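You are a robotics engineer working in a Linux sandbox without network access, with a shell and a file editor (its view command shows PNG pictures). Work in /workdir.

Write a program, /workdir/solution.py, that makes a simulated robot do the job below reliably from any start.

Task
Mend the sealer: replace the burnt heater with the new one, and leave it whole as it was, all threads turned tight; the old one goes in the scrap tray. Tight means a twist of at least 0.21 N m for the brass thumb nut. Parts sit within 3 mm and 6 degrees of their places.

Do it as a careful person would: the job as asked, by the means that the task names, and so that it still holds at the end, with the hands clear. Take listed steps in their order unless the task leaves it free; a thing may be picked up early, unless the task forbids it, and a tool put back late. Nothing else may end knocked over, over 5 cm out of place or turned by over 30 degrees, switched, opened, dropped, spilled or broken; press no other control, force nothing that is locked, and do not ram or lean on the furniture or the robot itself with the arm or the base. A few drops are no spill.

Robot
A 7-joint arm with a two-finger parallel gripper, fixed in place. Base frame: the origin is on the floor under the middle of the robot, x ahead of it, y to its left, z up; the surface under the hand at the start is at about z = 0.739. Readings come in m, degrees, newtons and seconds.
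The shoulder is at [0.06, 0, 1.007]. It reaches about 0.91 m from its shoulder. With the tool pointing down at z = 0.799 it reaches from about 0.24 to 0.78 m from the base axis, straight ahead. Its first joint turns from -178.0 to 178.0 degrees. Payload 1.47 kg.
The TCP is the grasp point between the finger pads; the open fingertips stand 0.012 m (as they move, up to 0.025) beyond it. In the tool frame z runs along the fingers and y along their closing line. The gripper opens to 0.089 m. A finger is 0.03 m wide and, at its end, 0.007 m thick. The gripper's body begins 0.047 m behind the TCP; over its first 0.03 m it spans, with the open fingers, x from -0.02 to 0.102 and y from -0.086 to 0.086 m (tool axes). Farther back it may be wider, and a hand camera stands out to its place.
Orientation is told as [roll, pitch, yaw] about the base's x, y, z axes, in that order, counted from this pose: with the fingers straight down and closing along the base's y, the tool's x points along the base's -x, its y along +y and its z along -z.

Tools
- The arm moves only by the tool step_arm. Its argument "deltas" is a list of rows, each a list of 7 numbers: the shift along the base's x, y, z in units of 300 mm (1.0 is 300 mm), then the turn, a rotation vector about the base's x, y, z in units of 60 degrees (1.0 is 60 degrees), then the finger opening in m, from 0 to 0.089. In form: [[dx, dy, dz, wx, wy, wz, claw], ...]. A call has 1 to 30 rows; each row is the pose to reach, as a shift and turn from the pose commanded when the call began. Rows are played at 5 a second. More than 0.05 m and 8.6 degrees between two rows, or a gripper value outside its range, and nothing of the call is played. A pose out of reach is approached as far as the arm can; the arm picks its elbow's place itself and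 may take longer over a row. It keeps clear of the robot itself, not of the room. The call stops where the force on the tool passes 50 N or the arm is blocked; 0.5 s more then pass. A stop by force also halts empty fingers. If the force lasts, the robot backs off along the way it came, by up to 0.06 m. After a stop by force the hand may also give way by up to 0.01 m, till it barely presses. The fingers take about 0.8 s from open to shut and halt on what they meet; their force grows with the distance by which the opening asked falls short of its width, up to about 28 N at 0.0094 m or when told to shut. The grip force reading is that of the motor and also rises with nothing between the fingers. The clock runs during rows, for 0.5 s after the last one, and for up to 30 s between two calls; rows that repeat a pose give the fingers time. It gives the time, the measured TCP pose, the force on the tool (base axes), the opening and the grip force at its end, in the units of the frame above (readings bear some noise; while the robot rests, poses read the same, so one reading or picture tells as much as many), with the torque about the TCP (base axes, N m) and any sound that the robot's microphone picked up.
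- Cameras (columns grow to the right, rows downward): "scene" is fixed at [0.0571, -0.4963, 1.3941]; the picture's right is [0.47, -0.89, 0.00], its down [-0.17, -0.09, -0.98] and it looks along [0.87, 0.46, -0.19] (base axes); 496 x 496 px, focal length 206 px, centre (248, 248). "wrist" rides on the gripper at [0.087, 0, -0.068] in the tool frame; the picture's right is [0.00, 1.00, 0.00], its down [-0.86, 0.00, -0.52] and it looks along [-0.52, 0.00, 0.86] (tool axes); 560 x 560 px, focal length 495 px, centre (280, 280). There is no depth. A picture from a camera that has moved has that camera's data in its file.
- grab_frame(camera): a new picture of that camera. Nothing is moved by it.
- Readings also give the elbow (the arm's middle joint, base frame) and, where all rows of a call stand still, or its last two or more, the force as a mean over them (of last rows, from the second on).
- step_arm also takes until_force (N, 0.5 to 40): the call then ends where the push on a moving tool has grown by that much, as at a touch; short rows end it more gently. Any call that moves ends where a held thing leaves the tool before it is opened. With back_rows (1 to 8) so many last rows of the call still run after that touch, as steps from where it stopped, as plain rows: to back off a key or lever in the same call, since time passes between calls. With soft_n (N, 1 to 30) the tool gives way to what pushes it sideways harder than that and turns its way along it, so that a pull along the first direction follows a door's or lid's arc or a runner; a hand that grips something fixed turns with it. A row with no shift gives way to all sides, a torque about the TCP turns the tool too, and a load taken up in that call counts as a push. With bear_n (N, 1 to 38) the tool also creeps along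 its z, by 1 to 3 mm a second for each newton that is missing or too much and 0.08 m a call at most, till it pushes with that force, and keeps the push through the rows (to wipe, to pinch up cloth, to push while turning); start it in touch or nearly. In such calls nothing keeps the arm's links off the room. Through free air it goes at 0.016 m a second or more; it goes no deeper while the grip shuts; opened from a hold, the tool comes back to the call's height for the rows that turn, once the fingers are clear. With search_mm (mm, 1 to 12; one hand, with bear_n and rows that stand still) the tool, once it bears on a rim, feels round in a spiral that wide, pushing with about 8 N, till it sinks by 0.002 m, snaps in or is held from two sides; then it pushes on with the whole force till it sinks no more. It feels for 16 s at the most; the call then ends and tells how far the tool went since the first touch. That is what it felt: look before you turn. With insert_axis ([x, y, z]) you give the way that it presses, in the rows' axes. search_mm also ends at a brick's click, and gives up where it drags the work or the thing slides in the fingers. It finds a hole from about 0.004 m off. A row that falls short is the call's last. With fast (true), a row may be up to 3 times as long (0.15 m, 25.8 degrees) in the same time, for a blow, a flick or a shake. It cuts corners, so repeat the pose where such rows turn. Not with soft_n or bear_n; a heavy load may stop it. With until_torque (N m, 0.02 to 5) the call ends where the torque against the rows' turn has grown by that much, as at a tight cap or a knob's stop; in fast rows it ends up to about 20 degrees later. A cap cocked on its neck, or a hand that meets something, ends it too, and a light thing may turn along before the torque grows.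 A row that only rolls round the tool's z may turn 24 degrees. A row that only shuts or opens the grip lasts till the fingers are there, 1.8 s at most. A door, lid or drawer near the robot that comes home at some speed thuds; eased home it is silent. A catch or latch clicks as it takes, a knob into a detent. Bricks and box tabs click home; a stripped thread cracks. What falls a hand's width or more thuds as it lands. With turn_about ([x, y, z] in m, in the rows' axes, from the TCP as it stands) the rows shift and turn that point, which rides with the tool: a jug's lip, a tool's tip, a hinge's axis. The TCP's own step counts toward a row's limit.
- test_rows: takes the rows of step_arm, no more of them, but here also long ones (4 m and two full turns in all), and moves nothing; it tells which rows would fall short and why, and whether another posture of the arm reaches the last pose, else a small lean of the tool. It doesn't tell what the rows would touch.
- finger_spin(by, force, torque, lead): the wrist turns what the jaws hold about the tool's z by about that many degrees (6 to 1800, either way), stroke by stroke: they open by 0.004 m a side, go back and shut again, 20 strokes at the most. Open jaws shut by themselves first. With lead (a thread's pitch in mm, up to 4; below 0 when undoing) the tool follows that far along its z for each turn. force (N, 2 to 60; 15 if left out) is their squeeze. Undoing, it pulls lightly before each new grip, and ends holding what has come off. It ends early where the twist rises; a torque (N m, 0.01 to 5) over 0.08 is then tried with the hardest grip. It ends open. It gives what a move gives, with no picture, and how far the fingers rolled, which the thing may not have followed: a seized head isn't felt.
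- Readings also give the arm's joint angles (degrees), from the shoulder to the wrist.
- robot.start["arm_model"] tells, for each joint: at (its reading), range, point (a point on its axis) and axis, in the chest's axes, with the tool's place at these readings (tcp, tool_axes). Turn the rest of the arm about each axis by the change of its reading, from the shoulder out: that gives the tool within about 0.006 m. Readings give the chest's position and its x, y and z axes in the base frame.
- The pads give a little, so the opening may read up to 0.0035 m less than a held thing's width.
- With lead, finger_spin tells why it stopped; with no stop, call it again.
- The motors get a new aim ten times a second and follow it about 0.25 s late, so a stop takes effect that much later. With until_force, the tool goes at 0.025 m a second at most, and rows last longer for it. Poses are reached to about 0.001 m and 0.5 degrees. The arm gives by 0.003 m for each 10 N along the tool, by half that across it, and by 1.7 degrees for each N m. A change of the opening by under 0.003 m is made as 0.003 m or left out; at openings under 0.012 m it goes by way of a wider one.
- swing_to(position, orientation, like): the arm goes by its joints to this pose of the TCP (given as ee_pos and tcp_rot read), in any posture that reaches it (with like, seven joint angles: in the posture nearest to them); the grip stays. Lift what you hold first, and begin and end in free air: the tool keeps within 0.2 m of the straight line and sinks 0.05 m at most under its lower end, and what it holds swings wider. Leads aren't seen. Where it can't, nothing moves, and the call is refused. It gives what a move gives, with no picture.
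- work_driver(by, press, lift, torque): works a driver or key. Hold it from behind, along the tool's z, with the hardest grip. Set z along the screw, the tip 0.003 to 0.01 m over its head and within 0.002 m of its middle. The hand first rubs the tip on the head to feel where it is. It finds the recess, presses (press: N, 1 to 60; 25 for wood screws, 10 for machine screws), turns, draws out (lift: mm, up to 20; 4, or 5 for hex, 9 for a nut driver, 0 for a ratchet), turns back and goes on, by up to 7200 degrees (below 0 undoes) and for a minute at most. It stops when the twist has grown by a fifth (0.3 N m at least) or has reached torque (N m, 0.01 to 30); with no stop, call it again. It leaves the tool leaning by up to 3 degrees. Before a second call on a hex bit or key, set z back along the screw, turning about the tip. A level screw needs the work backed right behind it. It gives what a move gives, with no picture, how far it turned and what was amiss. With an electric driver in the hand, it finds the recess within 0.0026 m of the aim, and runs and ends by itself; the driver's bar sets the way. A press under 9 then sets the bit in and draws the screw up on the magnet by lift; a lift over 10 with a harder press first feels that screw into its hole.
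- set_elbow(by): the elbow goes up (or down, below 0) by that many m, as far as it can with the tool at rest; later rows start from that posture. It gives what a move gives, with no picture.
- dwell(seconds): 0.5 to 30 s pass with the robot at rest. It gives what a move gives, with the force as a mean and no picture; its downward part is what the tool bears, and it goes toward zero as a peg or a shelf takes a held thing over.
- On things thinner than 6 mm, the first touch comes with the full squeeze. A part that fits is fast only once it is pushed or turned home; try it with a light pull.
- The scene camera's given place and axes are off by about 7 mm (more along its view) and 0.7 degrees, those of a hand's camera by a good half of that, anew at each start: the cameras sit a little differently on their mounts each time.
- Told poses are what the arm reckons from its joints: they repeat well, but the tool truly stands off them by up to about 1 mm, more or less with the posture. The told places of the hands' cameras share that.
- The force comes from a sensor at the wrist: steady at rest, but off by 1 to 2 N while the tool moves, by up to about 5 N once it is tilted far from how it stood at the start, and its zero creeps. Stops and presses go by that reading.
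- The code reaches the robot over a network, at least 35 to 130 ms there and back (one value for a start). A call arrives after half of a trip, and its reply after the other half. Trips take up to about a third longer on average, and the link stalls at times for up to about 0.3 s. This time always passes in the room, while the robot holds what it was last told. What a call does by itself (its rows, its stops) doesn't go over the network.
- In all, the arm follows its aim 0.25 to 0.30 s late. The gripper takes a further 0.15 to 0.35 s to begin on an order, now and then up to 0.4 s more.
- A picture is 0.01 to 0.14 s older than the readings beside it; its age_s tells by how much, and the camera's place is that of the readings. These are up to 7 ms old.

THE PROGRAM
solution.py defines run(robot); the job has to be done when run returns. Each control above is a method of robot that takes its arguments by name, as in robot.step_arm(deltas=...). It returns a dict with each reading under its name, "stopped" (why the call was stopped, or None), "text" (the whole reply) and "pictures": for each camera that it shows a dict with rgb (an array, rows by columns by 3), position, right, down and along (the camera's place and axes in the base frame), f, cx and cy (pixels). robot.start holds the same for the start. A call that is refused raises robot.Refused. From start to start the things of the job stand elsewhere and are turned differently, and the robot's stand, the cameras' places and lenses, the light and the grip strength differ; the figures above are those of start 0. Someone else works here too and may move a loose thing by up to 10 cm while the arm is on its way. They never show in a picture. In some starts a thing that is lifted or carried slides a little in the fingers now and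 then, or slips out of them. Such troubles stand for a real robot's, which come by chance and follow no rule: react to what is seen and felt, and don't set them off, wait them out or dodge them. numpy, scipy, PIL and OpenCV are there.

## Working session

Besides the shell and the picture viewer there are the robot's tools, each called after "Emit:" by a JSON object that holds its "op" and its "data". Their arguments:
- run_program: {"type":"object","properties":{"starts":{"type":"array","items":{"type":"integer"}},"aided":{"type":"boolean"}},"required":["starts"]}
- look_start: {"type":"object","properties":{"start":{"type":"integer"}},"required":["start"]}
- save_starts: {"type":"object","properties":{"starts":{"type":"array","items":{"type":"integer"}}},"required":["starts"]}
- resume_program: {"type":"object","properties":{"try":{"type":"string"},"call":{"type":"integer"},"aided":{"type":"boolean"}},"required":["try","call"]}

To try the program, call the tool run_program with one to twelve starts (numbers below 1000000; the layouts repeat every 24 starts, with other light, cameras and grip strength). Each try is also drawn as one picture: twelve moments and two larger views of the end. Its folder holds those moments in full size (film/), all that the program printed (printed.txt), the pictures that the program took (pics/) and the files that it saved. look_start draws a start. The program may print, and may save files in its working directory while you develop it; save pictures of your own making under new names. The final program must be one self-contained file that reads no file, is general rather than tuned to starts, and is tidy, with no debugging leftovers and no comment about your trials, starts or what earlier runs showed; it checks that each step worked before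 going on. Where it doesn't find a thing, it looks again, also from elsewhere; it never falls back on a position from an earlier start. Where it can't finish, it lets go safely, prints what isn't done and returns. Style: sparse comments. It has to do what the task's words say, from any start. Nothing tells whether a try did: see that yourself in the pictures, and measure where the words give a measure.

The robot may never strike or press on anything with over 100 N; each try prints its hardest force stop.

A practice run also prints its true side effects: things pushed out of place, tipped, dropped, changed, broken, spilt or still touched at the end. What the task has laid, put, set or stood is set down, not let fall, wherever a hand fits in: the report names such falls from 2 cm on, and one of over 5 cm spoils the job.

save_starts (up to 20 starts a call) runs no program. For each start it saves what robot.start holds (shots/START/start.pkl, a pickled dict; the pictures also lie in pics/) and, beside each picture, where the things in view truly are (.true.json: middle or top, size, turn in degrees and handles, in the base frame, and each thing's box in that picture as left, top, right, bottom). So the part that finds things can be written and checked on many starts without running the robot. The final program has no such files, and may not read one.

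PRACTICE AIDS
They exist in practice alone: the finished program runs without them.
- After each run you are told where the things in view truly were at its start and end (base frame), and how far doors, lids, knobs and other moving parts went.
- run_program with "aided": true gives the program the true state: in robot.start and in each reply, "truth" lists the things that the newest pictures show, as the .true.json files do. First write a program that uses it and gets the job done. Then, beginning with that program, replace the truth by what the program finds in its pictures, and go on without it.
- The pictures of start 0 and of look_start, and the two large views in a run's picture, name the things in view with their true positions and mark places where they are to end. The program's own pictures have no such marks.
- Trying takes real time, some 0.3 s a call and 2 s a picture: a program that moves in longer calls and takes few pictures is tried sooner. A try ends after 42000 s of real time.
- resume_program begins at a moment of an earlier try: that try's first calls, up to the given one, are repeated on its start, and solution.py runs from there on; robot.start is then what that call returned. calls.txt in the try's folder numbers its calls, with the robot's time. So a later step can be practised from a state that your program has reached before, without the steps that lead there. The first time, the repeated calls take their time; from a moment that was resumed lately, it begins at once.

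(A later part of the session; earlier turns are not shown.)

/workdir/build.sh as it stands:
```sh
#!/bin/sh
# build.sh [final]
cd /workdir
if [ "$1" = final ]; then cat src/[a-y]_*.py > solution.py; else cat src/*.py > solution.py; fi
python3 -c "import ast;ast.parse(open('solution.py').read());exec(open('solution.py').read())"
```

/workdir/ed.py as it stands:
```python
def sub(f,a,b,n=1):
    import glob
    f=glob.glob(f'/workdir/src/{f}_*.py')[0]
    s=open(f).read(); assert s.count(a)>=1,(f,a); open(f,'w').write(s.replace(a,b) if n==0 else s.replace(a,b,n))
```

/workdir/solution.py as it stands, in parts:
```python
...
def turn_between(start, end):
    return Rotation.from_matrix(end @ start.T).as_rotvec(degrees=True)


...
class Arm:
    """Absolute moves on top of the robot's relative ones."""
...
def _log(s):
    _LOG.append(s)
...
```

```bash
cd /workdir && cat src/d_parts.py
```

```text
def joined(*outlines):
    return tuple(np.concatenate(part) for part in zip(*outlines))


def hole(outline, x=0.0, sunk=0.0):
    return outline[0] + [x, 0.0, -sunk], -outline[1]


# size: length, breadth, height; width: across the grip; depth: of the fingertips below the top;
# outline, face, colour: how the top looks; period: the turn after which it is the same again, 0 if round;
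# plain: the score from which a sighting counts.
Kind = namedtuple("Kind", "size width depth outline face colour period plain", defaults=(0.5,))
NUT = Kind((0.03, 0.03, 0.015), 0.0295, 0.0125, joined(circle(NUT_RIM, 60), hole(circle(0.004, 16))),
           circle(0.009, 12)[0], is_brass, 0)
UPTURNED = NUT._replace(depth=0.0135, outline=joined(circle(0.0085, 40), hole(circle(0.004, 16))),
                        face=circle(0.0065, 12)[0], plain=0.25)
COLLAR = Kind((0.032, 0.032, 0.012), 0.032, 0.01, joined(circle(0.0157, 60), hole(circle(0.0115, 40))),
              circle(0.0137, 16)[0], is_brass, 0)
WHEEL = Kind((0.068, 0.068, 0.027), 0.036, 0.0125,
             joined(circle(0.0177, 60), hole(polygon(circle(0.0112, 6)[0][:, :2], 0.0016))),
             circle(0.0145, 16)[0], is_grey, 60)
HEATER = Kind((0.055, 0.055, 0.022), 0.055, 0.015, joined(circle(0.027, 72), hole(circle(0.011, 36))),
              circle(0.019, 16)[0], is_red, 0)
BURNT = HEATER._replace(colour=is_dark, plain=0.38)
BRIDGE = Kind((0.228, 0.028, 0.01), 0.028, 0.0085,
              joined(rectangle(0.228, 0.0274, 0.006),
                     *(hole(circle(0.0066, 24), u, 0.001) for u in (-SHAFT_U, SHAFT_U)),
                     *(hole(circle(0.0046, 16), u, 0.001) for u in (-STUD_U, STUD_U))),
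              lattice([-0.08, -0.06, 0.0, 0.06, 0.08], [-0.007, 0.007], [0.0]), is_grey, 180)
EDGEWAYS = Kind((0.228, 0.01, 0.028), 0.01, 0.008, rectangle(0.228, 0.01, 0.004),
                lattice(np.linspace(-0.1, 0.1, 9), [0.0], [0.0]), is_grey, 180, 0.8)
TRAY = Kind((0.12, 0.1, 0.03), 0.0, 0.0, rectangle(0.12, 0.1, 0.006),
            lattice([-0.045, 0.0, 0.045], [-0.035, 0.0, 0.035], [0.0]), is_yellow, 180)
TRAY_FLOOR = 0.004

Sighting = namedtuple("Sighting", "score place yaw")


class Part:
    """A loose thing: `place` is the middle of its top, `seat` where that is in the sealer."""

    def __init__(self, name, kind, seat=None, seat_yaw=0.0, pin_top=None, fitted=True):
        self.name, self.kind = name, kind
        self.seat, self.seat_yaw, self.pin_top = seat, seat_yaw, pin_top
        self.place, self.yaw = (seat if fitted else None), seat_yaw
        self.fitted, self.lost = fitted, not fitted
        self.false_leads, self.slides = [], 0

    @property
    def seated(self):
        # The deeper a seat lies, the more steeply it is seen and the less sure is its height.
        return self.fitted and self.place[2] - self.seat[2] < 0.0025 + 0.05 * (self.pin_top - self.seat[2])

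    def disturbed(self, place):
        self.place, self.lost, self.false_leads = place, True, []

    def missed(self, reason):
        """Note that the part is not as it seemed; gives the failure to raise."""
        self.lost = True
        self.false_leads.append(self.place)
        return Failure(f"the {self.name} {reason}")


class Hold:
    """How a part sits in the fingers."""

    def __init__(self, part, arm):
        tcp, axes = arm.tcp, arm.axes
        self.part, self.width = part, arm.gap
        self.offset = (part.place - tcp) @ axes * [1, 0, 1]
        self.lean = np.degrees(np.arccos(min(1.0, -axes[2, 2])))
        yaw = part.yaw
        if part.kind is not WHEEL:
            yaw += wrap(hand_yaw(axes) - yaw, part.kind.period or 360)
        self.axes = axes.T @ turn(UP * yaw)

    def pose(self, place, yaw):
        """The hand's pose that puts the part level at this place."""
        axes = turn(UP * yaw) @ self.axes.T
        return place - axes @ self.offset, axes


def body_points(kind, place, yaw):
    length, breadth, height = kind.size
    if kind is TRAY:
        rim = np.concatenate([rectangle(length, breadth, 0.008)[0], rectangle(0.108, 0.088, 0.004)[0]])
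    else:
        rim = circle(length / 2, 24)[0] if length == breadth else rectangle(length, breadth, 0.008)[0]
    rim = place + rim @ turn(UP * yaw).T
    return np.concatenate([rim - UP * height * share for share in (0.0, 0.5, 1.0)])


def sealer_points(sealer):
    local = [rectangle(0.285, 0.108, 0.008)[0] + UP * 0.006]
    local += [rectangle(0.232, 0.08, 0.008)[0] + UP * height for height in (0.024, BASE_TOP)]
    local.append(rectangle(0.228, 0.028, 0.008)[0] + UP * BRIDGE_TOP)
    for side in (-1, 1):
        local += [circle(0.034, 24)[0] + [side * SHAFT_U, 0, height] for height in (0.06, 0.085)]
        local += [circle(0.015, 10)[0] + [side * STUD_U, 0, height] for height in np.linspace(0.06, STUD_TOP, 6)]
    return sealer.points(np.concatenate(local))


def find_part(view, kind, centre, half):
    """Sightings of a level part whose top is as high as centre, the best first."""
    cell = np.clip(np.linalg.norm(centre - view.eye) / view.focal * 1.3, half / 200, None)
    yaws = np.arange(0, kind.period, np.clip(np.degrees(2.5 * cell / kind.size[0]), 1.5, 4)) if kind.period else (0.0,)
    sightings = []
    for score, place, yaw in match_outline(view, kind.outline, kind.face, kind.colour, centre, half,
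                                           max(cell, kind.size[0] / 150), yaws):
        place, yaw, _ = fit_outline(view, kind.outline, place, yaw, bool(kind.period), 0.001 + kind.size[0] / 150)
        sightings.append(Sighting(score, place, yaw))
    return sightings


def find_marks(view, sealer, rough):
    """(u, height, pixel, weight) of the nuts that show in a picture and, unless rough, of the bearings."""
    marks = [(u, NUT_TOP, NUT_RIM, 1.0) for u in (-STUD_U, STUD_U)]
    if not rough:
        marks += [(u, BRIDGE_TOP, BEARING_RIM, 0.4) for u in (-SHAFT_U, SHAFT_U)]
    for u, height, radius, weight in marks:
        place = sealer.at(u, 0, height)
        if rough:
            found = [nut for rise in (-0.012, 0.0, 0.012) for nut in find_part(view, NUT, place + UP * rise, 0.035)
                     if nut.score > NUT.plain]
            if not found:
                continue
            place = max(found, key=lambda nut: nut.score).place
        place, _, share = fit_outline(view, circle(radius), place, span=0.0008)
        if share > 0.6 and view.sample(place + circle(radius)[0])[1].mean() > 0.75:
            yield u, height, view.project(place), weight


def calibrate(views, sealer, mount, height_known=False):
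    """Fit the camera's seat and the sealer's pose to the nuts and bearings; gives the error in pixels."""
    bench, doubt = sealer.origin[2], 0.0001 if height_known else 0.015

    def misfit(state, sightings):
        mount[:], sealer.origin[:], sealer.yaw = state[:6], state[6:9], state[9]
        seen = [(view.project(sealer.at(u, 0, height)) - pixel) * weight
                for view, u, height, pixel, weight in sightings]
        return np.concatenate(seen + [state[:3] / 0.006, state[3:6] / 0.6, [(state[8] - bench) / doubt]])

    for rough in (True, False):
        marks = [(view, *mark) for view in views for mark in find_marks(view, sealer, rough)]
        if len(marks) < max(2, len(views) - 1):
            return np.inf
        fit = least_squares(misfit, [*mount, *sealer.origin, sealer.yaw], loss="soft_l1", args=(marks,),
                            x_scale=[0.001] * 3 + [0.3] * 3 + [0.001] * 3 + [0.3])
        errors = misfit(fit.x, marks)[:2 * len(marks)]
    return np.sqrt(np.mean(errors ** 2))


def find_patches(view, kind, height, known):
    """Unexplained patches of about a part's colour and size: the place and the pixels of each."""
    level, red, blue = np.median(view.rgb), view.rgb[..., 0], view.rgb[..., 2]
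    tinted = kind.colour(view.rgb)
    if kind is BURNT:
        tinted &= (red > 1.2 * blue + 2) | (red < 0.2 * level)
    mask = (tinted | (red > 1.5 * blue + 2)) & (np.abs(view.rgb - level).max(-1) > 0.4 * level)
    mask &= (view.cover == View.CLEAR) & ~ndimage.binary_dilation(view.shade(known), iterations=2)
    labels = ndimage.label(ndimage.binary_opening(ndimage.binary_closing(mask, iterations=2)))[0]
    patches = []
    for label in np.flatnonzero(np.bincount(labels.ravel())[1:] > 60) + 1:
        pixels = np.argwhere(labels == label)[:, ::-1]
        place = view.ground(pixels.mean(0), height)
        scale = (place - view.eye) @ view.axes[:, 2] / view.focal / kind.size[0]
        narrow, wide = np.sort(cv2.minAreaRect(pixels.astype(np.int32))[1]) * scale
        if narrow > 0.25 and 0.6 < wide < 1.4 and tinted[labels == label].mean() > 0.2:
            patches.append((place, pixels))
    return patches


def fit_solid(kind, sights, place, bench):
    """Middle and axis of the round part that shows these patches, or None."""
    radius, half = kind.size[0] / 2, kind.size[2] / 2
    rings = [(radius, half), (radius, -half)]
    if kind is NUT:
        rings = [(radius, half), (radius, half - 0.01), (0.0085, -half)]
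    body = np.concatenate([circle(size, 36)[0] + UP * height for size, height in rings])
    directions = circle(1.0, 24)[0][:, :2].T
    extents = [(pixels @ directions).max(0) for _, pixels in sights]

    def pose(state):
        axes = turn(UP * state[3]) @ turn([0.0, state[4], 0.0])
        return at_height(state, max(state[2], bench - (body @ axes[2]).min())), axes

    def misfit(state):
        middle, axes = pose(state)
        return np.concatenate([(view.project(middle + body @ axes.T) @ directions).max(0) - extent
                               for (view, _), extent in zip(sights, extents)])

    start = at_height(place, bench + radius + 0.004)
    fits = [least_squares(misfit, [*start, yaw, tilt], loss="soft_l1", x_scale=[0.001] * 3 + [4, 4], max_nfev=30)
            for yaw in range(10, 360, 60) for tilt in (30, 90, 150)]
    best = min(fits, key=lambda fit: fit.cost)
    middle, axes = pose(best.x)
    return (middle, axes[:, 2]) if np.median(np.abs(best.fun)) < 2.5 else None


def grasp_pose(kind, place, yaw, lean):
    """The hand's pose with the fingers' lowest corner at the part's gripping depth."""
    axes = hand_axes(yaw, lean)
    depth = min(kind.depth + 0.00025 * lean, kind.size[2] - 0.0015, max(kind.depth, kind.size[2] - 0.0025))
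    corner = place - UP * depth + heading(yaw) * 0.015 * np.cos(np.radians(lean)) * (1 - lean / 70)
    return corner - axes @ [-0.015, 0.0, tip_length(kind.width)], axes


def rim_pose(kind, middle, yaw, lean):
    """The hand's pose with the fingertips just past the middle of a part that does not lie flat."""
    axes = hand_axes(yaw, lean)
    return middle - axes[:, 2] * (tip_length(kind.size[0]) - kind.size[2] / 3), axes
```

```bash
cd /workdir && ./build.sh final && wc -l solution.py && awk 'length>120' solution.py | wc -l && (python3 -m pyflakes solution.py 2>&1 | head); grep -n "open(\|pickle\|truth\|#" solution.py
```

```text
1555 solution.py
0
python3.13: No module named pyflakes
17:# The sealer, in metres from its middle and above the bench.
507:# size: length, breadth, height; width: across the grip; depth: of the fingertips below the top;
508:# outline, face, colour: how the top looks; period: the turn after which it is the same again, 0 if round;
509:# plain: the score from which a sighting counts.
549:        # The deeper a seat lies, the more steeply it is seen and the less sure is its height.
712:# Distance and height from the shoulder, the hand's lean and the directions, for each sweep over the bench.
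```

Emit:
{"op": "run_program", "data": {"starts": [143,144,145,146,147,148,149,150,151,152,153,154]}}

```text
start 143: the program ran to its end; ended at 916 s after 501 calls; force stops 0; side effects: none; picture: runs/031_start143/film.png
truly, at the start (base frame, m): insulating washer middle [0.624, 0.236, 0.781], turned -58.0 degrees; insulating washer middle [0.661, 0.177, 0.781], turned -58.0 degrees; heater middle [0.53, 0.397, 0.747], turned -115.0 degrees; heater middle [0.661, 0.177, 0.797], turned -58.0 degrees; knurled fin wheel middle [0.624, 0.236, 0.822], turned -58.0 degrees; knurled fin wheel middle [0.661, 0.177, 0.822], turned -58.0 degrees; bronze wheel collar middle [0.624, 0.236, 0.841], turned -58.0 degrees; bronze wheel collar middle [0.661, 0.177, 0.841], turned -58.0 degrees; bearing bridge middle [0.643, 0.206, 0.853], turned -58.0 degrees; brass thumb nut middle [0.589, 0.291, 0.866], turned -58.0 degrees; brass thumb nut middle [0.696, 0.122, 0.866], turned -58.0 degrees; burnt heater middle [0.624, 0.236, 0.797], turned -58.0 degrees; scrap tray top [0.612, 0.612, 0.74], turned -58.0 degrees
truly, at the end (base frame, m): knurled fin wheel middle [0.624, 0.236, 0.822], turned -58.0 degrees; knurled fin wheel middle [0.661, 0.177, 0.822], turned -58.0 degrees; bearing bridge middle [0.642, 0.207, 0.853], turned -58.0 degrees; brass thumb nut middle [0.589, 0.291, 0.866], turned -30.0 degrees; brass thumb nut middle [0.696, 0.122, 0.866], turned -30.0 degrees; burnt heater middle [0.611, 0.613, 0.751], turned 27.0 degrees; scrap tray top [0.612, 0.612, 0.74], turned -58.0 degrees
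Trying again: the bridge left no room for the fingers
The sealer is mended.

start 144: the program ran to its end; ended at 676 s after 354 calls; force stops 0; side effects: none; picture: runs/031_start144/film.png
truly, at the start (base frame, m): insulating washer middle [0.682, -0.062, 0.778], turned -77.0 degrees; insulating washer middle [0.698, -0.13, 0.778], turned -77.0 degrees; heater middle [0.714, 0.131, 0.744], turned -47.0 degrees; heater middle [0.698, -0.13, 0.794], turned -77.0 degrees; knurled fin wheel middle [0.682, -0.062, 0.819], turned -77.0 degrees; knurled fin wheel middle [0.698, -0.13, 0.819], turned -77.0 degrees; bronze wheel collar middle [0.682, -0.062, 0.838], turned -77.0 degrees; bronze wheel collar middle [0.698, -0.13, 0.838], turned -77.0 degrees; bearing bridge middle [0.69, -0.096, 0.85], turned -77.0 degrees; brass thumb nut middle [0.667, 0.001, 0.863], turned -77.0 degrees; brass thumb nut middle [0.713, -0.193, 0.863], turned -77.0 degrees; burnt heater middle [0.682, -0.062, 0.794], turned -77.0 degrees; scrap tray top [0.793, 0.298, 0.737], turned -77.0 degrees
truly, at the end (base frame, m): knurled fin wheel middle [0.682, -0.063, 0.819], turned -77.0 degrees; knurled fin wheel middle [0.698, -0.13, 0.819], turned -77.0 degrees; bearing bridge middle [0.585, -0.115, 0.738], turned -80.0 degrees; brass thumb nut middle [0.601, 0.109, 0.741], turned -43.0 degrees; burnt heater middle [0.793, 0.298, 0.748], turned 3.0 degrees; scrap tray top [0.793, 0.298, 0.737], turned -77.0 degrees
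Trying again: the bridge left no room for the fingers
Trying again: the bridge was not gripped
Trying again: the bridge is out of the hand's reach
Trying again: the bridge is out of the hand's reach
Trying again: the bridge is out of the hand's reach
Trying again: the bridge is out of the hand's reach
Trying again: the bridge is out of the hand's reach
Stopped because the bridge is out of the hand's reach.
Not done: fit the bridge; screw the left thumb nut tight; screw the right thumb nut tight.

start 145: the program ran to its end; ended at 899 s after 482 calls; force stops 0; side effects: none; picture: runs/031_start145/film.png
truly, at the start (base frame, m): insulating washer middle [0.654, -0.172, 0.79], turned -86.0 degrees; insulating washer middle [0.658, -0.241, 0.79], turned -86.0 degrees; heater middle [0.537, -0.164, 0.756], turned -85.0 degrees; heater middle [0.658, -0.241, 0.806], turned -86.0 degrees; knurled fin wheel middle [0.654, -0.172, 0.83], turned -86.0 degrees; knurled fin wheel middle [0.658, -0.241, 0.83], turned -86.0 degrees; bronze wheel collar middle [0.654, -0.172, 0.85], turned -86.0 degrees; bronze wheel collar middle [0.658, -0.241, 0.85], turned -86.0 degrees; bearing bridge middle [0.656, -0.207, 0.862], turned -86.0 degrees; brass thumb nut middle [0.65, -0.107, 0.874], turned -86.0 degrees; brass thumb nut middle [0.662, -0.307, 0.874], turned -86.0 degrees; burnt heater middle [0.654, -0.172, 0.806], turned -86.0 degrees; scrap tray top [0.824, 0.164, 0.749], turned -86.0 degrees
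truly, at the end (base frame, m): knurled fin wheel middle [0.654, -0.173, 0.83], turned -86.0 degrees; knurled fin wheel middle [0.658, -0.241, 0.83], turned -86.0 degrees; bearing bridge middle [0.656, -0.207, 0.862], turned -86.0 degrees; brass thumb nut middle [0.662, -0.307, 0.874], turned -61.0 degrees; burnt heater middle [0.819, 0.163, 0.76], turned 18.0 degrees; scrap tray top [0.824, 0.164, 0.749], turned -86.0 degrees
The sealer is mended.

start 146: the program ran to its end; ended at 986 s after 507 calls; force stops 0; side effects: none; picture: runs/031_start146/film.png
truly, at the start (base frame, m): heater middle [0.297, 0.494, 0.749], turned -172.0 degrees; knurled fin wheel middle [0.592, 0.369, 0.824], turned -41.0 degrees; knurled fin wheel middle [0.644, 0.324, 0.824], turned -41.0 degrees; bearing bridge middle [0.618, 0.346, 0.855], turned -41.0 degrees; brass thumb nut middle [0.542, 0.411, 0.868], turned -41.0 degrees; brass thumb nut middle [0.694, 0.281, 0.868], turned -41.0 degrees; scrap tray top [0.469, 0.725, 0.742], turned -41.0 degrees
truly, at the end (base frame, m): knurled fin wheel middle [0.592, 0.368, 0.824], turned -40.0 degrees; knurled fin wheel middle [0.644, 0.324, 0.824], turned -41.0 degrees; bearing bridge middle [0.618, 0.346, 0.855], turned -41.0 degrees; brass thumb nut middle [0.542, 0.411, 0.868], turned -5.0 degrees; brass thumb nut middle [0.694, 0.281, 0.868], turned -11.0 degrees; burnt heater middle [0.465, 0.72, 0.753], turned 74.0 degrees; scrap tray top [0.469, 0.725, 0.742], turned -41.0 degrees
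Trying again: the bridge left no room for the fingers
The sealer is mended.

start 147: the program ran to its end; ended at 1009 s after 519 calls; force stops 0; side effects: none; picture: runs/031_start147/film.png
truly, at the start (base frame, m): insulating washer middle [0.671, -0.126, 0.786], turned -89.0 degrees; insulating washer middle [0.672, -0.195, 0.786], turned -89.0 degrees; heater middle [0.607, 0.042, 0.752], turned 150.0 degrees; heater middle [0.672, -0.194, 0.802], turned -89.0 degrees; knurled fin wheel middle [0.671, -0.126, 0.826], turned -89.0 degrees; knurled fin wheel middle [0.672, -0.195, 0.826], turned -89.0 degrees; bronze wheel collar middle [0.671, -0.126, 0.846], turned -89.0 degrees; bronze wheel collar middle [0.672, -0.195, 0.846], turned -89.0 degrees; bearing bridge middle [0.671, -0.16, 0.858], turned -89.0 degrees; brass thumb nut middle [0.67, -0.06, 0.87], turned -89.0 degrees; brass thumb nut middle [0.672, -0.26, 0.87], turned -89.0 degrees; burnt heater middle [0.671, -0.125, 0.802], turned -89.0 degrees; scrap tray top [0.858, 0.202, 0.745], turned -89.0 degrees
truly, at the end (base frame, m): heater middle [0.672, -0.194, 0.802], turned -89.0 degrees; knurled fin wheel middle [0.671, -0.126, 0.826], turned -90.0 degrees; knurled fin wheel middle [0.672, -0.195, 0.826], turned -89.0 degrees; bearing bridge middle [0.672, -0.16, 0.858], turned -89.0 degrees; brass thumb nut middle [0.67, -0.06, 0.87], turned -65.0 degrees; brass thumb nut middle [0.672, -0.26, 0.87], turned -61.0 degrees; burnt heater middle [0.857, 0.201, 0.756], turned -14.0 degrees; scrap tray top [0.858, 0.202, 0.745], turned -89.0 degrees
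Trying again: the left thumb nut left no room for the fingers
Trying again: a move was stopped (stopped in row 3: the held thing left the tool; the commanded pose is now the measured one)
The sealer is mended.

start 148: the program ran to its end; ended at 949 s after 506 calls; force stops 0; side effects: none; picture: runs/031_start148/film.png
truly, at the start (base frame, m): insulating washer middle [0.646, -0.144, 0.79], turned -86.0 degrees; insulating washer middle [0.651, -0.213, 0.79], turned -86.0 degrees; heater middle [0.515, 0.101, 0.756], turned 56.0 degrees; heater middle [0.651, -0.213, 0.806], turned -86.0 degrees; knurled fin wheel middle [0.646, -0.144, 0.831], turned -86.0 degrees; knurled fin wheel middle [0.651, -0.213, 0.831], turned -86.0 degrees; bronze wheel collar middle [0.646, -0.144, 0.85], turned -86.0 degrees; bronze wheel collar middle [0.651, -0.213, 0.85], turned -86.0 degrees; bearing bridge middle [0.648, -0.179, 0.862], turned -86.0 degrees; brass thumb nut middle [0.641, -0.079, 0.875], turned -86.0 degrees; brass thumb nut middle [0.656, -0.278, 0.875], turned -86.0 degrees; burnt heater middle [0.646, -0.144, 0.806], turned -86.0 degrees; scrap tray top [0.81, 0.195, 0.749], turned -86.0 degrees
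truly, at the end (base frame, m): insulating washer middle [0.645, -0.144, 0.79], turned -86.0 degrees; insulating washer middle [0.651, -0.213, 0.79], turned -86.0 degrees; heater middle [0.645, -0.144, 0.806], turned 70.0 degrees; heater middle [0.651, -0.213, 0.806], turned -86.0 degrees; knurled fin wheel middle [0.645, -0.144, 0.831], turned -86.0 degrees; knurled fin wheel middle [0.651, -0.213, 0.831], turned -86.0 degrees; bronze wheel collar middle [0.651, -0.213, 0.85], turned -86.0 degrees; bearing bridge middle [0.649, -0.178, 0.862], turned -85.0 degrees; brass thumb nut middle [0.656, -0.278, 0.875], turned -62.0 degrees
Trying again: the bridge left no room for the fingers
The sealer is mended.

start 149: the program ran to its end; ended at 1131 s after 529 calls; force stops 0; side effects: none; picture: runs/031_start149/film.png
truly, at the start (base frame, m): insulating washer middle [0.669, 0.274, 0.787], turned -45.0 degrees; insulating washer middle [0.718, 0.226, 0.787], turned -45.0 degrees; heater middle [0.563, 0.244, 0.753], turned -91.0 degrees; heater middle [0.718, 0.226, 0.803], turned -45.0 degrees; knurled fin wheel middle [0.669, 0.274, 0.827], turned -45.0 degrees; knurled fin wheel middle [0.718, 0.226, 0.827], turned -45.0 degrees; bronze wheel collar middle [0.718, 0.226, 0.847], turned -45.0 degrees; bearing bridge middle [0.694, 0.25, 0.859], turned -45.0 degrees; brass thumb nut middle [0.622, 0.32, 0.871], turned -45.0 degrees; brass thumb nut middle [0.765, 0.18, 0.871], turned -45.0 degrees; scrap tray top [0.497, 0.41, 0.746], turned -170.0 degrees
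truly, at the end (base frame, m): knurled fin wheel middle [0.669, 0.274, 0.827], turned -45.0 degrees; knurled fin wheel middle [0.718, 0.226, 0.827], turned -45.0 degrees; bearing bridge middle [0.694, 0.25, 0.859], turned -45.0 degrees; brass thumb nut middle [0.622, 0.32, 0.871], turned -24.0 degrees; brass thumb nut middle [0.765, 0.18, 0.871], turned -22.0 degrees; burnt heater middle [0.498, 0.407, 0.757], turned -50.0 degrees; scrap tray top [0.497, 0.41, 0.746], turned -170.0 degrees; scrap tray middle [0.497, 0.41, 0.757], turned -170.0 degrees
The sealer is mended.

start 150: the program ran to its end; ended at 936 s after 486 calls; force stops 0; side effects: none; picture: runs/031_start150/film.png
truly, at the start (base frame, m): insulating washer middle [0.65, -0.224, 0.785], turned -91.0 degrees; insulating washer middle [0.649, -0.293, 0.785], turned -91.0 degrees; heater middle [0.712, -0.06, 0.751], turned -22.0 degrees; heater middle [0.649, -0.293, 0.801], turned -91.0 degrees; knurled fin wheel middle [0.65, -0.224, 0.826], turned -91.0 degrees; knurled fin wheel middle [0.649, -0.293, 0.826], turned -91.0 degrees; bronze wheel collar middle [0.65, -0.224, 0.845], turned -91.0 degrees; bronze wheel collar middle [0.649, -0.293, 0.845], turned -91.0 degrees; bearing bridge middle [0.649, -0.258, 0.857], turned -91.0 degrees; brass thumb nut middle [0.651, -0.158, 0.87], turned -91.0 degrees; brass thumb nut middle [0.648, -0.358, 0.87], turned -91.0 degrees; burnt heater middle [0.65, -0.224, 0.801], turned -91.0 degrees; scrap tray top [0.844, 0.099, 0.744], turned -91.0 degrees
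truly, at the end (base frame, m): knurled fin wheel middle [0.65, -0.224, 0.826], turned -91.0 degrees; knurled fin wheel middle [0.649, -0.293, 0.826], turned -91.0 degrees; bearing bridge middle [0.649, -0.258, 0.857], turned -91.0 degrees; brass thumb nut middle [0.651, -0.158, 0.87], turned -50.0 degrees; burnt heater middle [0.841, 0.1, 0.755], turned -11.0 degrees; scrap tray top [0.844, 0.099, 0.744], turned -91.0 degrees
Trying again: a move was stopped (stopped in row 9: the held thing left the tool; the commanded pose is now the measured one)
Trying again: the wheel was not gripped
The sealer is mended.

start 151: the program ran to its end; ended at 1127 s after 519 calls; force stops 0; side effects: none; picture: runs/031_start151/film.png
truly, at the start (base frame, m): insulating washer middle [0.629, -0.311, 0.781], turned -99.0 degrees; insulating washer middle [0.618, -0.379, 0.781], turned -99.0 degrees; heater middle [0.666, -0.046, 0.747], turned -3.0 degrees; heater middle [0.618, -0.379, 0.797], turned -99.0 degrees; knurled fin wheel middle [0.629, -0.311, 0.821], turned -99.0 degrees; knurled fin wheel middle [0.618, -0.379, 0.821], turned -99.0 degrees; bronze wheel collar middle [0.629, -0.311, 0.841], turned -99.0 degrees; bronze wheel collar middle [0.618, -0.379, 0.841], turned -99.0 degrees; bearing bridge middle [0.623, -0.345, 0.853], turned -99.0 degrees; brass thumb nut middle [0.639, -0.247, 0.865], turned -99.0 degrees; brass thumb nut middle [0.608, -0.444, 0.865], turned -99.0 degrees; burnt heater middle [0.629, -0.311, 0.797], turned -99.0 degrees; scrap tray top [0.866, -0.019, 0.74], turned -99.0 degrees
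truly, at the end (base frame, m): knurled fin wheel middle [0.629, -0.311, 0.821], turned -99.0 degrees; knurled fin wheel middle [0.618, -0.379, 0.821], turned -99.0 degrees; bearing bridge middle [0.624, -0.345, 0.853], turned -99.0 degrees; brass thumb nut middle [0.639, -0.247, 0.865], turned -62.0 degrees; brass thumb nut middle [0.608, -0.444, 0.865], turned -28.0 degrees; burnt heater middle [0.866, -0.018, 0.751], turned 1.0 degrees; scrap tray top [0.866, -0.019, 0.74], turned -99.0 degrees
Trying again: the bridge left no room for the fingers
The sealer is mended.

start 152: the program ran to its end; ended at 1006 s after 512 calls; force stops 0; side effects: none; picture: runs/031_start152/film.png
truly, at the start (base frame, m): insulating washer middle [0.609, -0.235, 0.791], turned -98.0 degrees; insulating washer middle [0.6, -0.304, 0.791], turned -98.0 degrees; heater middle [0.502, -0.165, 0.757], turned 141.0 degrees; heater middle [0.6, -0.304, 0.807], turned -98.0 degrees; knurled fin wheel middle [0.609, -0.235, 0.831], turned -98.0 degrees; knurled fin wheel middle [0.6, -0.304, 0.831], turned -98.0 degrees; bronze wheel collar middle [0.609, -0.235, 0.851], turned -98.0 degrees; bearing bridge middle [0.604, -0.269, 0.863], turned -98.0 degrees; brass thumb nut middle [0.618, -0.17, 0.875], turned -98.0 degrees; brass thumb nut middle [0.591, -0.369, 0.875], turned -98.0 degrees; burnt heater middle [0.609, -0.235, 0.807], turned -98.0 degrees; scrap tray top [0.84, 0.062, 0.75], turned -98.0 degrees
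truly, at the end (base frame, m): knurled fin wheel middle [0.609, -0.235, 0.831], turned -98.0 degrees; knurled fin wheel middle [0.6, -0.304, 0.831], turned -98.0 degrees; bearing bridge middle [0.604, -0.27, 0.863], turned -97.0 degrees; brass thumb nut middle [0.591, -0.369, 0.875], turned -74.0 degrees; burnt heater middle [0.835, 0.062, 0.761], turned -9.0 degrees; scrap tray top [0.84, 0.062, 0.75], turned -98.0 degrees
Trying again: the new heater slid in the fingers
Trying again: a move was stopped (the arm fell short)
The sealer is mended.

start 153: the program ran to its end; ended at 1008 s after 524 calls; force stops 1, the hardest at 199 N; side effects: none; picture: runs/031_start153/film.png
truly, at the start (base frame, m): insulating washer middle [0.685, -0.046, 0.781], turned -80.0 degrees; heater middle [0.623, 0.145, 0.747], turned -49.0 degrees; heater middle [0.697, -0.114, 0.797], turned -80.0 degrees; knurled fin wheel middle [0.685, -0.046, 0.822], turned -80.0 degrees; knurled fin wheel middle [0.697, -0.114, 0.822], turned -80.0 degrees; bearing bridge middle [0.691, -0.08, 0.853], turned -80.0 degrees; brass thumb nut middle [0.674, 0.019, 0.866], turned -80.0 degrees; brass thumb nut middle [0.708, -0.178, 0.866], turned -80.0 degrees; burnt heater middle [0.685, -0.046, 0.797], turned -80.0 degrees; scrap tray top [0.818, 0.307, 0.74], turned -80.0 degrees
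truly, at the end (base frame, m): heater middle [0.686, -0.045, 0.797], turned -19.0 degrees; heater middle [0.697, -0.114, 0.797], turned -80.0 degrees; knurled fin wheel middle [0.685, -0.046, 0.822], turned -80.0 degrees; knurled fin wheel middle [0.697, -0.114, 0.822], turned -80.0 degrees; bearing bridge middle [0.691, -0.08, 0.853], turned -80.0 degrees; brass thumb nut middle [0.708, -0.178, 0.866], turned -54.0 degrees; burnt heater middle [0.817, 0.307, 0.751], turned 10.0 degrees; scrap tray top [0.818, 0.307, 0.74], turned -80.0 degrees
Trying again: a move was stopped (stopped in row 12: the held thing left the tool; the commanded pose is now the measured one)
Trying again: the bridge left no room for the fingers
The sealer is mended.

start 154: the program ran to its end; ended at 1046 s after 539 calls; force stops 0; side effects: none; picture: runs/031_start154/film.png
truly, at the start (base frame, m): insulating washer middle [0.661, 0.167, 0.789], turned -58.0 degrees; insulating washer middle [0.698, 0.109, 0.789], turned -58.0 degrees; heater middle [0.553, 0.339, 0.755], turned 62.0 degrees; heater middle [0.698, 0.109, 0.805], turned -58.0 degrees; knurled fin wheel middle [0.661, 0.167, 0.83], turned -58.0 degrees; knurled fin wheel middle [0.698, 0.109, 0.83], turned -58.0 degrees; bearing bridge middle [0.679, 0.138, 0.861], turned -58.0 degrees; brass thumb nut middle [0.626, 0.222, 0.874], turned -58.0 degrees; brass thumb nut middle [0.733, 0.053, 0.874], turned -58.0 degrees; burnt heater middle [0.661, 0.167, 0.805], turned -58.0 degrees; scrap tray top [0.647, 0.544, 0.748], turned -58.0 degrees
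truly, at the end (base frame, m): knurled fin wheel middle [0.661, 0.167, 0.83], turned -57.0 degrees; knurled fin wheel middle [0.698, 0.109, 0.83], turned -58.0 degrees; bearing bridge middle [0.68, 0.138, 0.861], turned -58.0 degrees; brass thumb nut middle [0.626, 0.222, 0.874], turned -19.0 degrees; brass thumb nut middle [0.733, 0.053, 0.874], turned -34.0 degrees; burnt heater middle [0.643, 0.541, 0.759], turned 33.0 degrees; scrap tray top [0.647, 0.544, 0.748], turned -58.0 degrees
Trying again: the burnt heater did not come off
Trying again: the burnt heater slid in the fingers
Trying again: the wheel slid in the fingers
The sealer is mended.
```

```bash
cd /workdir; for r in 019 021 022 023 026 031; do echo $r; cat runs/${r}_*/printed.txt | cut -c1-70 | sed 's/row [0-9]*/row N/' | sort | uniq -c | sort -rn; done; ls runs/031_start144 runs/031_start144/pics | head -80; tail -3 runs/031_start153/calls.txt
```

```text
019
     12 The sealer is mended.
      5 Trying again: a move was stopped (stopped in row N: the held thing lef
      4 Trying again: the new heater slid in the fingers
      3 Trying again: the bridge slid in the fingers
      2 Trying again: the new heater was not seen on its seat
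      2 Trying again: a move was stopped (stopped in row N: the held thing le
      1 Trying again: the wheel was not gripped
      1 Trying again: the right thumb nut was not gripped
      1 Trying again: the new heater is not where it was
      1 Trying again: the new heater did not go on
      1 Trying again: the collar slid in the fingers
021
     12 The sealer is mended.
      3 Trying again: a move was stopped (stopped in row N: the held thing lef
      2 Trying again: the wheel slid in the fingers
      1 Trying again: the wheel was not set down
      1 Trying again: the right thumb nut is not where it was
      1 Trying again: the bridge was not gripped
      1 Trying again: the bridge slid in the fingers
022
     11 The sealer is mended.
      6 Trying again: a move was stopped (stopped in row N: the held thing lef
      3 Trying again: the right thumb nut was not gripped
      3 Trying again: the bridge slid in the fingers
      2 Trying again: the sealer could not be measured
      2 Trying again: the collar slid in the fingers
      1 Trying again: the wheel did not come off
      1 Trying again: the new heater slid in the fingers
      1 Trying again: the new heater left no room for the fingers
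      1 Trying again: the collar was not gripped
      1 Trying again: the bridge left no room for the fingers
      1 Stopped because the sealer could not be measured.
      1 Not done: replace the heater.
023
     12 The sealer is mended.
      5 Trying again: a move was stopped (stopped in row N: the held thing lef
      1 Trying again: the wheel did not come off
      1 Trying again: the new heater slid in the fingers
      1 Trying again: the new heater left no room for the fingers
      1 Trying again: a move was stopped (stopped in row N: the held thing le
026
     12 The sealer is mended.
      3 Trying again: a move was stopped (stopped in row N: the held thing lef
      2 Trying again: the wheel slid in the fingers
      1 Trying again: the wheel was not gripped
      1 Trying again: the right thumb nut left no room for the fingers
      1 Trying again: the new heater is not where it was
      1 Trying again: the collar was not gripped
      1 Trying again: the collar slid in the fingers
      1 Trying again: the burnt heater slid in the fingers
      1 Trying again: the bridge was not gripped
      1 Trying again: a move was stopped (stopped in row N: the held thing le
031
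     11 The sealer is mended.
      6 Trying again: the bridge left no room for the fingers
      5 Trying again: the bridge is out of the hand's reach
      2 Trying again: a move was stopped (stopped in row N: the held thing lef
      1 Trying again: the wheel was not gripped
      1 Trying again: the wheel slid in the fingers
      1 Trying again: the new heater slid in the fingers
      1 Trying again: the left thumb nut left no room for the fingers
      1 Trying again: the burnt heater slid in the fingers
      1 Trying again: the burnt heater did not come off
      1 Trying again: the bridge was not gripped
      1 Trying again: a move was stopped (the arm fell short)
      1 Trying again: a move was stopped (stopped in row N: the held thing le
      1 Stopped because the bridge is out of the hand's reach.
      1 Not done: fit the bridge; screw the left thumb nut tight; screw the ri
runs/031_start144:
calls.txt
film
film.png
pics
printed.txt
solution.py

runs/031_start144/pics:
000_scene.json
000_scene.png
000_wrist.json
000_wrist.png
005_wrist.json
005_wrist.png
008_wrist.json
008_wrist.png
012_wrist.json
012_wrist.png
015_wrist.json
015_wrist.png
019_wrist.json
019_wrist.png
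022_wrist.json
022_wrist.png
025_wrist.json
025_wrist.png
031_wrist.json
031_wrist.png
034_wrist.json
034_wrist.png
037_wrist.json
037_wrist.png
039_wrist.json
039_wrist.png
045_wrist.json
045_wrist.png
047_wrist.json
047_wrist.png
050_wrist.json
050_wrist.png
138_wrist.json
138_wrist.png
217_wrist.json
217_wrist.png
230_wrist.json
230_wrist.png
242_wrist.json
242_wrist.png
255_wrist.json
255_wrist.png
261_wrist.json
261_wrist.png
269_wrist.json
269_wrist.png
275_wrist.json
275_wrist.png
280_wrist.json
280_wrist.png
283_wrist.json
283_wrist.png
285_wrist.json
285_wrist.png
287_wrist.json
287_wrist.png
294_wrist.json
294_wrist.png
296_wrist.json
296_wrist.png
300_wrist.json
300_wrist.png
303_wrist.json
303_wrist.png
312_wrist.json
312_wrist.png
314_wrist.json
314_wrist.png
318_wrist.json
318_wrist.png
322_wrist.json
522 1004.3 s grab_frame
523 1006.0 s step_arm
524 1007.6 s step_arm
```

```bash
cd /workdir && diff runs/026_start136/solution.py runs/031_start144/solution.py | head -60; python3 - <<'E'
from ed import sub
sub('z','''_print = print
''','''_rel = Arm.release
def _release(self, opening):
    aim, axes = self.aim, self.aim_axes; _rel(self, opening)
    _log(f'   RELEASE off {np.round((self.tcp - aim) * 1000, 1)} rot {np.round(turn_between(axes, self.axes), 1)}' + (' SYNC' if self.aim is self.tcp else ''))
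Arm.release = _release
_print = print
''')
E
./build.sh
```

```text
471a472,477
>     def release(self, opening):
>         """Open the jaws; the freed hand shows where a stop under load has left the aim."""
>         self.jaws(opening)
>         if np.linalg.norm(self.aim - self.tcp) > 0.0018:
>             self.aim, self.aim_axes = self.tcp, self.axes
> 
971c977
<         self.arm.jaws(width + slack)
---
>         self.arm.release(width + slack)
1345c1351,1352
<             self.stroke(nut, lean, yaw, pace=3)
---
>             if self.stroke(nut, lean, yaw, pace=3):
>                 return False
1493c1500
<             arm.jaws(arm.gap + 0.01)
---
>             arm.release(arm.gap + 0.01)
1549,1626d1555
< 
< 
< # ---- development hooks ----
< import pickle, sys, traceback
< _run = run
< _LOG = []
< _JOB = []
< _NAMES = {'brass thumb nut':'nut','bearing bridge':'bridge','bronze wheel collar':'collar','knurled fin wheel':'wheel','burnt heater':'old','heater':'heater','scrap tray':'tray','insulating washer':'washer','leaflet':'leaflet'}
< def _where():
<     f = sys._getframe(2); names = []
<     while f:
<         n = f.f_code.co_name
<         if n in ('attempt', 'run'): break
<         if n not in ('follow', 'move', 'wrapped', '<listcomp>', '<lambda>', 'look', '_look'): names.append(n)
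<         f = f.f_back
<     return '.'.join(names[::-1])
< def _log(s):
<     _LOG.append(s)
< class _Spy:
<     def __init__(self, robot):
<         self._r = robot; self.start = robot.start; self.Refused = robot.Refused; self.n = 0; self.last = None
<     def __getattr__(self, name):
<         def wrapped(**kw):
<             self.n += 1
<             r = self.last = getattr(self._r, name)(**kw)
<             if 'ee_pos' in r:
<                 j = _JOB[0] if _JOB else None
<                 p = np.array(r['ee_pos']); F = np.array(r['wrist_force'])
<                 if j is not None and j.sealer is not None:
<                     M = np.array([heading(j.sealer.yaw + 90), heading(j.sealer.yaw), UP]); p = M @ (p - j.sealer.origin); F = M @ F
<                 extra = [l for l in r['text'].split('\n') if l.startswith('heard')]
<                 f = lambda v, k: ','.join(f'{x:.{k}f}' for x in v)
<                 q = r['joint angles']
<                 _log(f"{self.n} t{r['time_s']:.0f} {_where()} p{f(p*1000,1)} r{f(r['tcp_rot'],1)} F{f(F,1)} T{f(r['torque'],2)} g{r['finger_gap']*1000:.1f} q{f(q,0)} {' '.join(extra)} {(r['stopped'] or '')[:62]}")
<             return r
<         return wrapped
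< _init = Workplace.__init__
< def _job_init(self, robot):
<     _init(self, robot); _JOB.append(self)
```

Emit:
{"op": "run_program", "data": {"starts": [143,144,146,153]}}

```text
start 143: the program ran to its end; ended at 943 s after 518 calls; force stops 0; side effects: none; picture: runs/032_start143/film.png
truly, at the start (base frame, m): insulating washer middle [0.624, 0.236, 0.781], turned -58.0 degrees; insulating washer middle [0.661, 0.177, 0.781], turned -58.0 degrees; heater middle [0.53, 0.397, 0.747], turned -115.0 degrees; heater middle [0.661, 0.177, 0.797], turned -58.0 degrees; knurled fin wheel middle [0.624, 0.236, 0.822], turned -58.0 degrees; knurled fin wheel middle [0.661, 0.177, 0.822], turned -58.0 degrees; bronze wheel collar middle [0.624, 0.236, 0.841], turned -58.0 degrees; bronze wheel collar middle [0.661, 0.177, 0.841], turned -58.0 degrees; bearing bridge middle [0.643, 0.206, 0.853], turned -58.0 degrees; brass thumb nut middle [0.589, 0.291, 0.866], turned -58.0 degrees; brass thumb nut middle [0.696, 0.122, 0.866], turned -58.0 degrees; burnt heater middle [0.624, 0.236, 0.797], turned -58.0 degrees; scrap tray top [0.612, 0.612, 0.74], turned -58.0 degrees
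truly, at the end (base frame, m): knurled fin wheel middle [0.624, 0.236, 0.822], turned -57.0 degrees; knurled fin wheel middle [0.661, 0.177, 0.822], turned -58.0 degrees; bearing bridge middle [0.643, 0.206, 0.853], turned -58.0 degrees; brass thumb nut middle [0.589, 0.291, 0.866], turned 13.0 degrees; brass thumb nut middle [0.696, 0.122, 0.866], turned -30.0 degrees; burnt heater middle [0.612, 0.612, 0.751], turned 27.0 degrees; scrap tray top [0.612, 0.612, 0.74], turned -58.0 degrees
Trying again: the left thumb nut left no room for the fingers
The sealer is mended.

start 144: the program ran to its end; ended at 976 s after 508 calls; force stops 0; side effects: none; picture: runs/032_start144/film.png
truly, at the start (base frame, m): insulating washer middle [0.682, -0.062, 0.778], turned -77.0 degrees; insulating washer middle [0.698, -0.13, 0.778], turned -77.0 degrees; heater middle [0.714, 0.131, 0.744], turned -47.0 degrees; heater middle [0.698, -0.13, 0.794], turned -77.0 degrees; knurled fin wheel middle [0.682, -0.062, 0.819], turned -77.0 degrees; knurled fin wheel middle [0.698, -0.13, 0.819], turned -77.0 degrees; bronze wheel collar middle [0.682, -0.062, 0.838], turned -77.0 degrees; bronze wheel collar middle [0.698, -0.13, 0.838], turned -77.0 degrees; bearing bridge middle [0.69, -0.096, 0.85], turned -77.0 degrees; brass thumb nut middle [0.667, 0.001, 0.863], turned -77.0 degrees; brass thumb nut middle [0.713, -0.193, 0.863], turned -77.0 degrees; burnt heater middle [0.682, -0.062, 0.794], turned -77.0 degrees; scrap tray top [0.793, 0.298, 0.737], turned -77.0 degrees
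truly, at the end (base frame, m): knurled fin wheel middle [0.682, -0.063, 0.819], turned -77.0 degrees; knurled fin wheel middle [0.698, -0.13, 0.819], turned -77.0 degrees; bearing bridge middle [0.691, -0.096, 0.85], turned -77.0 degrees; brass thumb nut middle [0.667, 0.001, 0.863], turned -42.0 degrees; burnt heater middle [0.793, 0.298, 0.748], turned -12.0 degrees; scrap tray top [0.793, 0.298, 0.737], turned -77.0 degrees
Trying again: the bridge left no room for the fingers
The sealer is mended.

start 146: the program ran to its end; ended at 1205 s after 613 calls; force stops 0; side effects: none; picture: runs/032_start146/film.png
truly, at the start (base frame, m): heater middle [0.297, 0.494, 0.749], turned -172.0 degrees; knurled fin wheel middle [0.592, 0.369, 0.824], turned -41.0 degrees; knurled fin wheel middle [0.644, 0.324, 0.824], turned -41.0 degrees; bearing bridge middle [0.618, 0.346, 0.855], turned -41.0 degrees; brass thumb nut middle [0.542, 0.411, 0.868], turned -41.0 degrees; brass thumb nut middle [0.694, 0.281, 0.868], turned -41.0 degrees; scrap tray top [0.469, 0.725, 0.742], turned -41.0 degrees
truly, at the end (base frame, m): knurled fin wheel middle [0.592, 0.369, 0.824], turned -41.0 degrees; knurled fin wheel middle [0.644, 0.324, 0.824], turned -41.0 degrees; bearing bridge middle [0.618, 0.346, 0.855], turned -41.0 degrees; brass thumb nut middle [0.542, 0.411, 0.868], turned 168.0 degrees; brass thumb nut middle [0.694, 0.281, 0.868], turned -12.0 degrees; burnt heater middle [0.466, 0.72, 0.753], turned 74.0 degrees; scrap tray top [0.469, 0.725, 0.742], turned -41.0 degrees
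Trying again: the bridge left no room for the fingers
Trying again: the hand met something at the left thumb nut
The sealer is mended.

start 153: the program ran to its end; ended at 970 s after 501 calls; force stops 1, the hardest at 226 N; side effects: none; picture: runs/032_start153/film.png
truly, at the start (base frame, m): insulating washer middle [0.685, -0.046, 0.781], turned -80.0 degrees; heater middle [0.623, 0.145, 0.747], turned -49.0 degrees; heater middle [0.697, -0.114, 0.797], turned -80.0 degrees; knurled fin wheel middle [0.685, -0.046, 0.822], turned -80.0 degrees; knurled fin wheel middle [0.697, -0.114, 0.822], turned -80.0 degrees; bearing bridge middle [0.691, -0.08, 0.853], turned -80.0 degrees; brass thumb nut middle [0.674, 0.019, 0.866], turned -80.0 degrees; brass thumb nut middle [0.708, -0.178, 0.866], turned -80.0 degrees; burnt heater middle [0.685, -0.046, 0.797], turned -80.0 degrees; scrap tray top [0.818, 0.307, 0.74], turned -80.0 degrees
truly, at the end (base frame, m): heater middle [0.685, -0.046, 0.797], turned -19.0 degrees; heater middle [0.697, -0.114, 0.797], turned -80.0 degrees; knurled fin wheel middle [0.685, -0.046, 0.822], turned -81.0 degrees; knurled fin wheel middle [0.697, -0.114, 0.822], turned -80.0 degrees; bearing bridge middle [0.691, -0.08, 0.853], turned -81.0 degrees; brass thumb nut middle [0.708, -0.178, 0.866], turned -53.0 degrees; burnt heater middle [0.817, 0.308, 0.751], turned 10.0 degrees; scrap tray top [0.818, 0.307, 0.74], turned -80.0 degrees
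Trying again: a move was stopped (stopped in row 1: the held thing left the tool; the commanded pose is now th
The sealer is mended.
```

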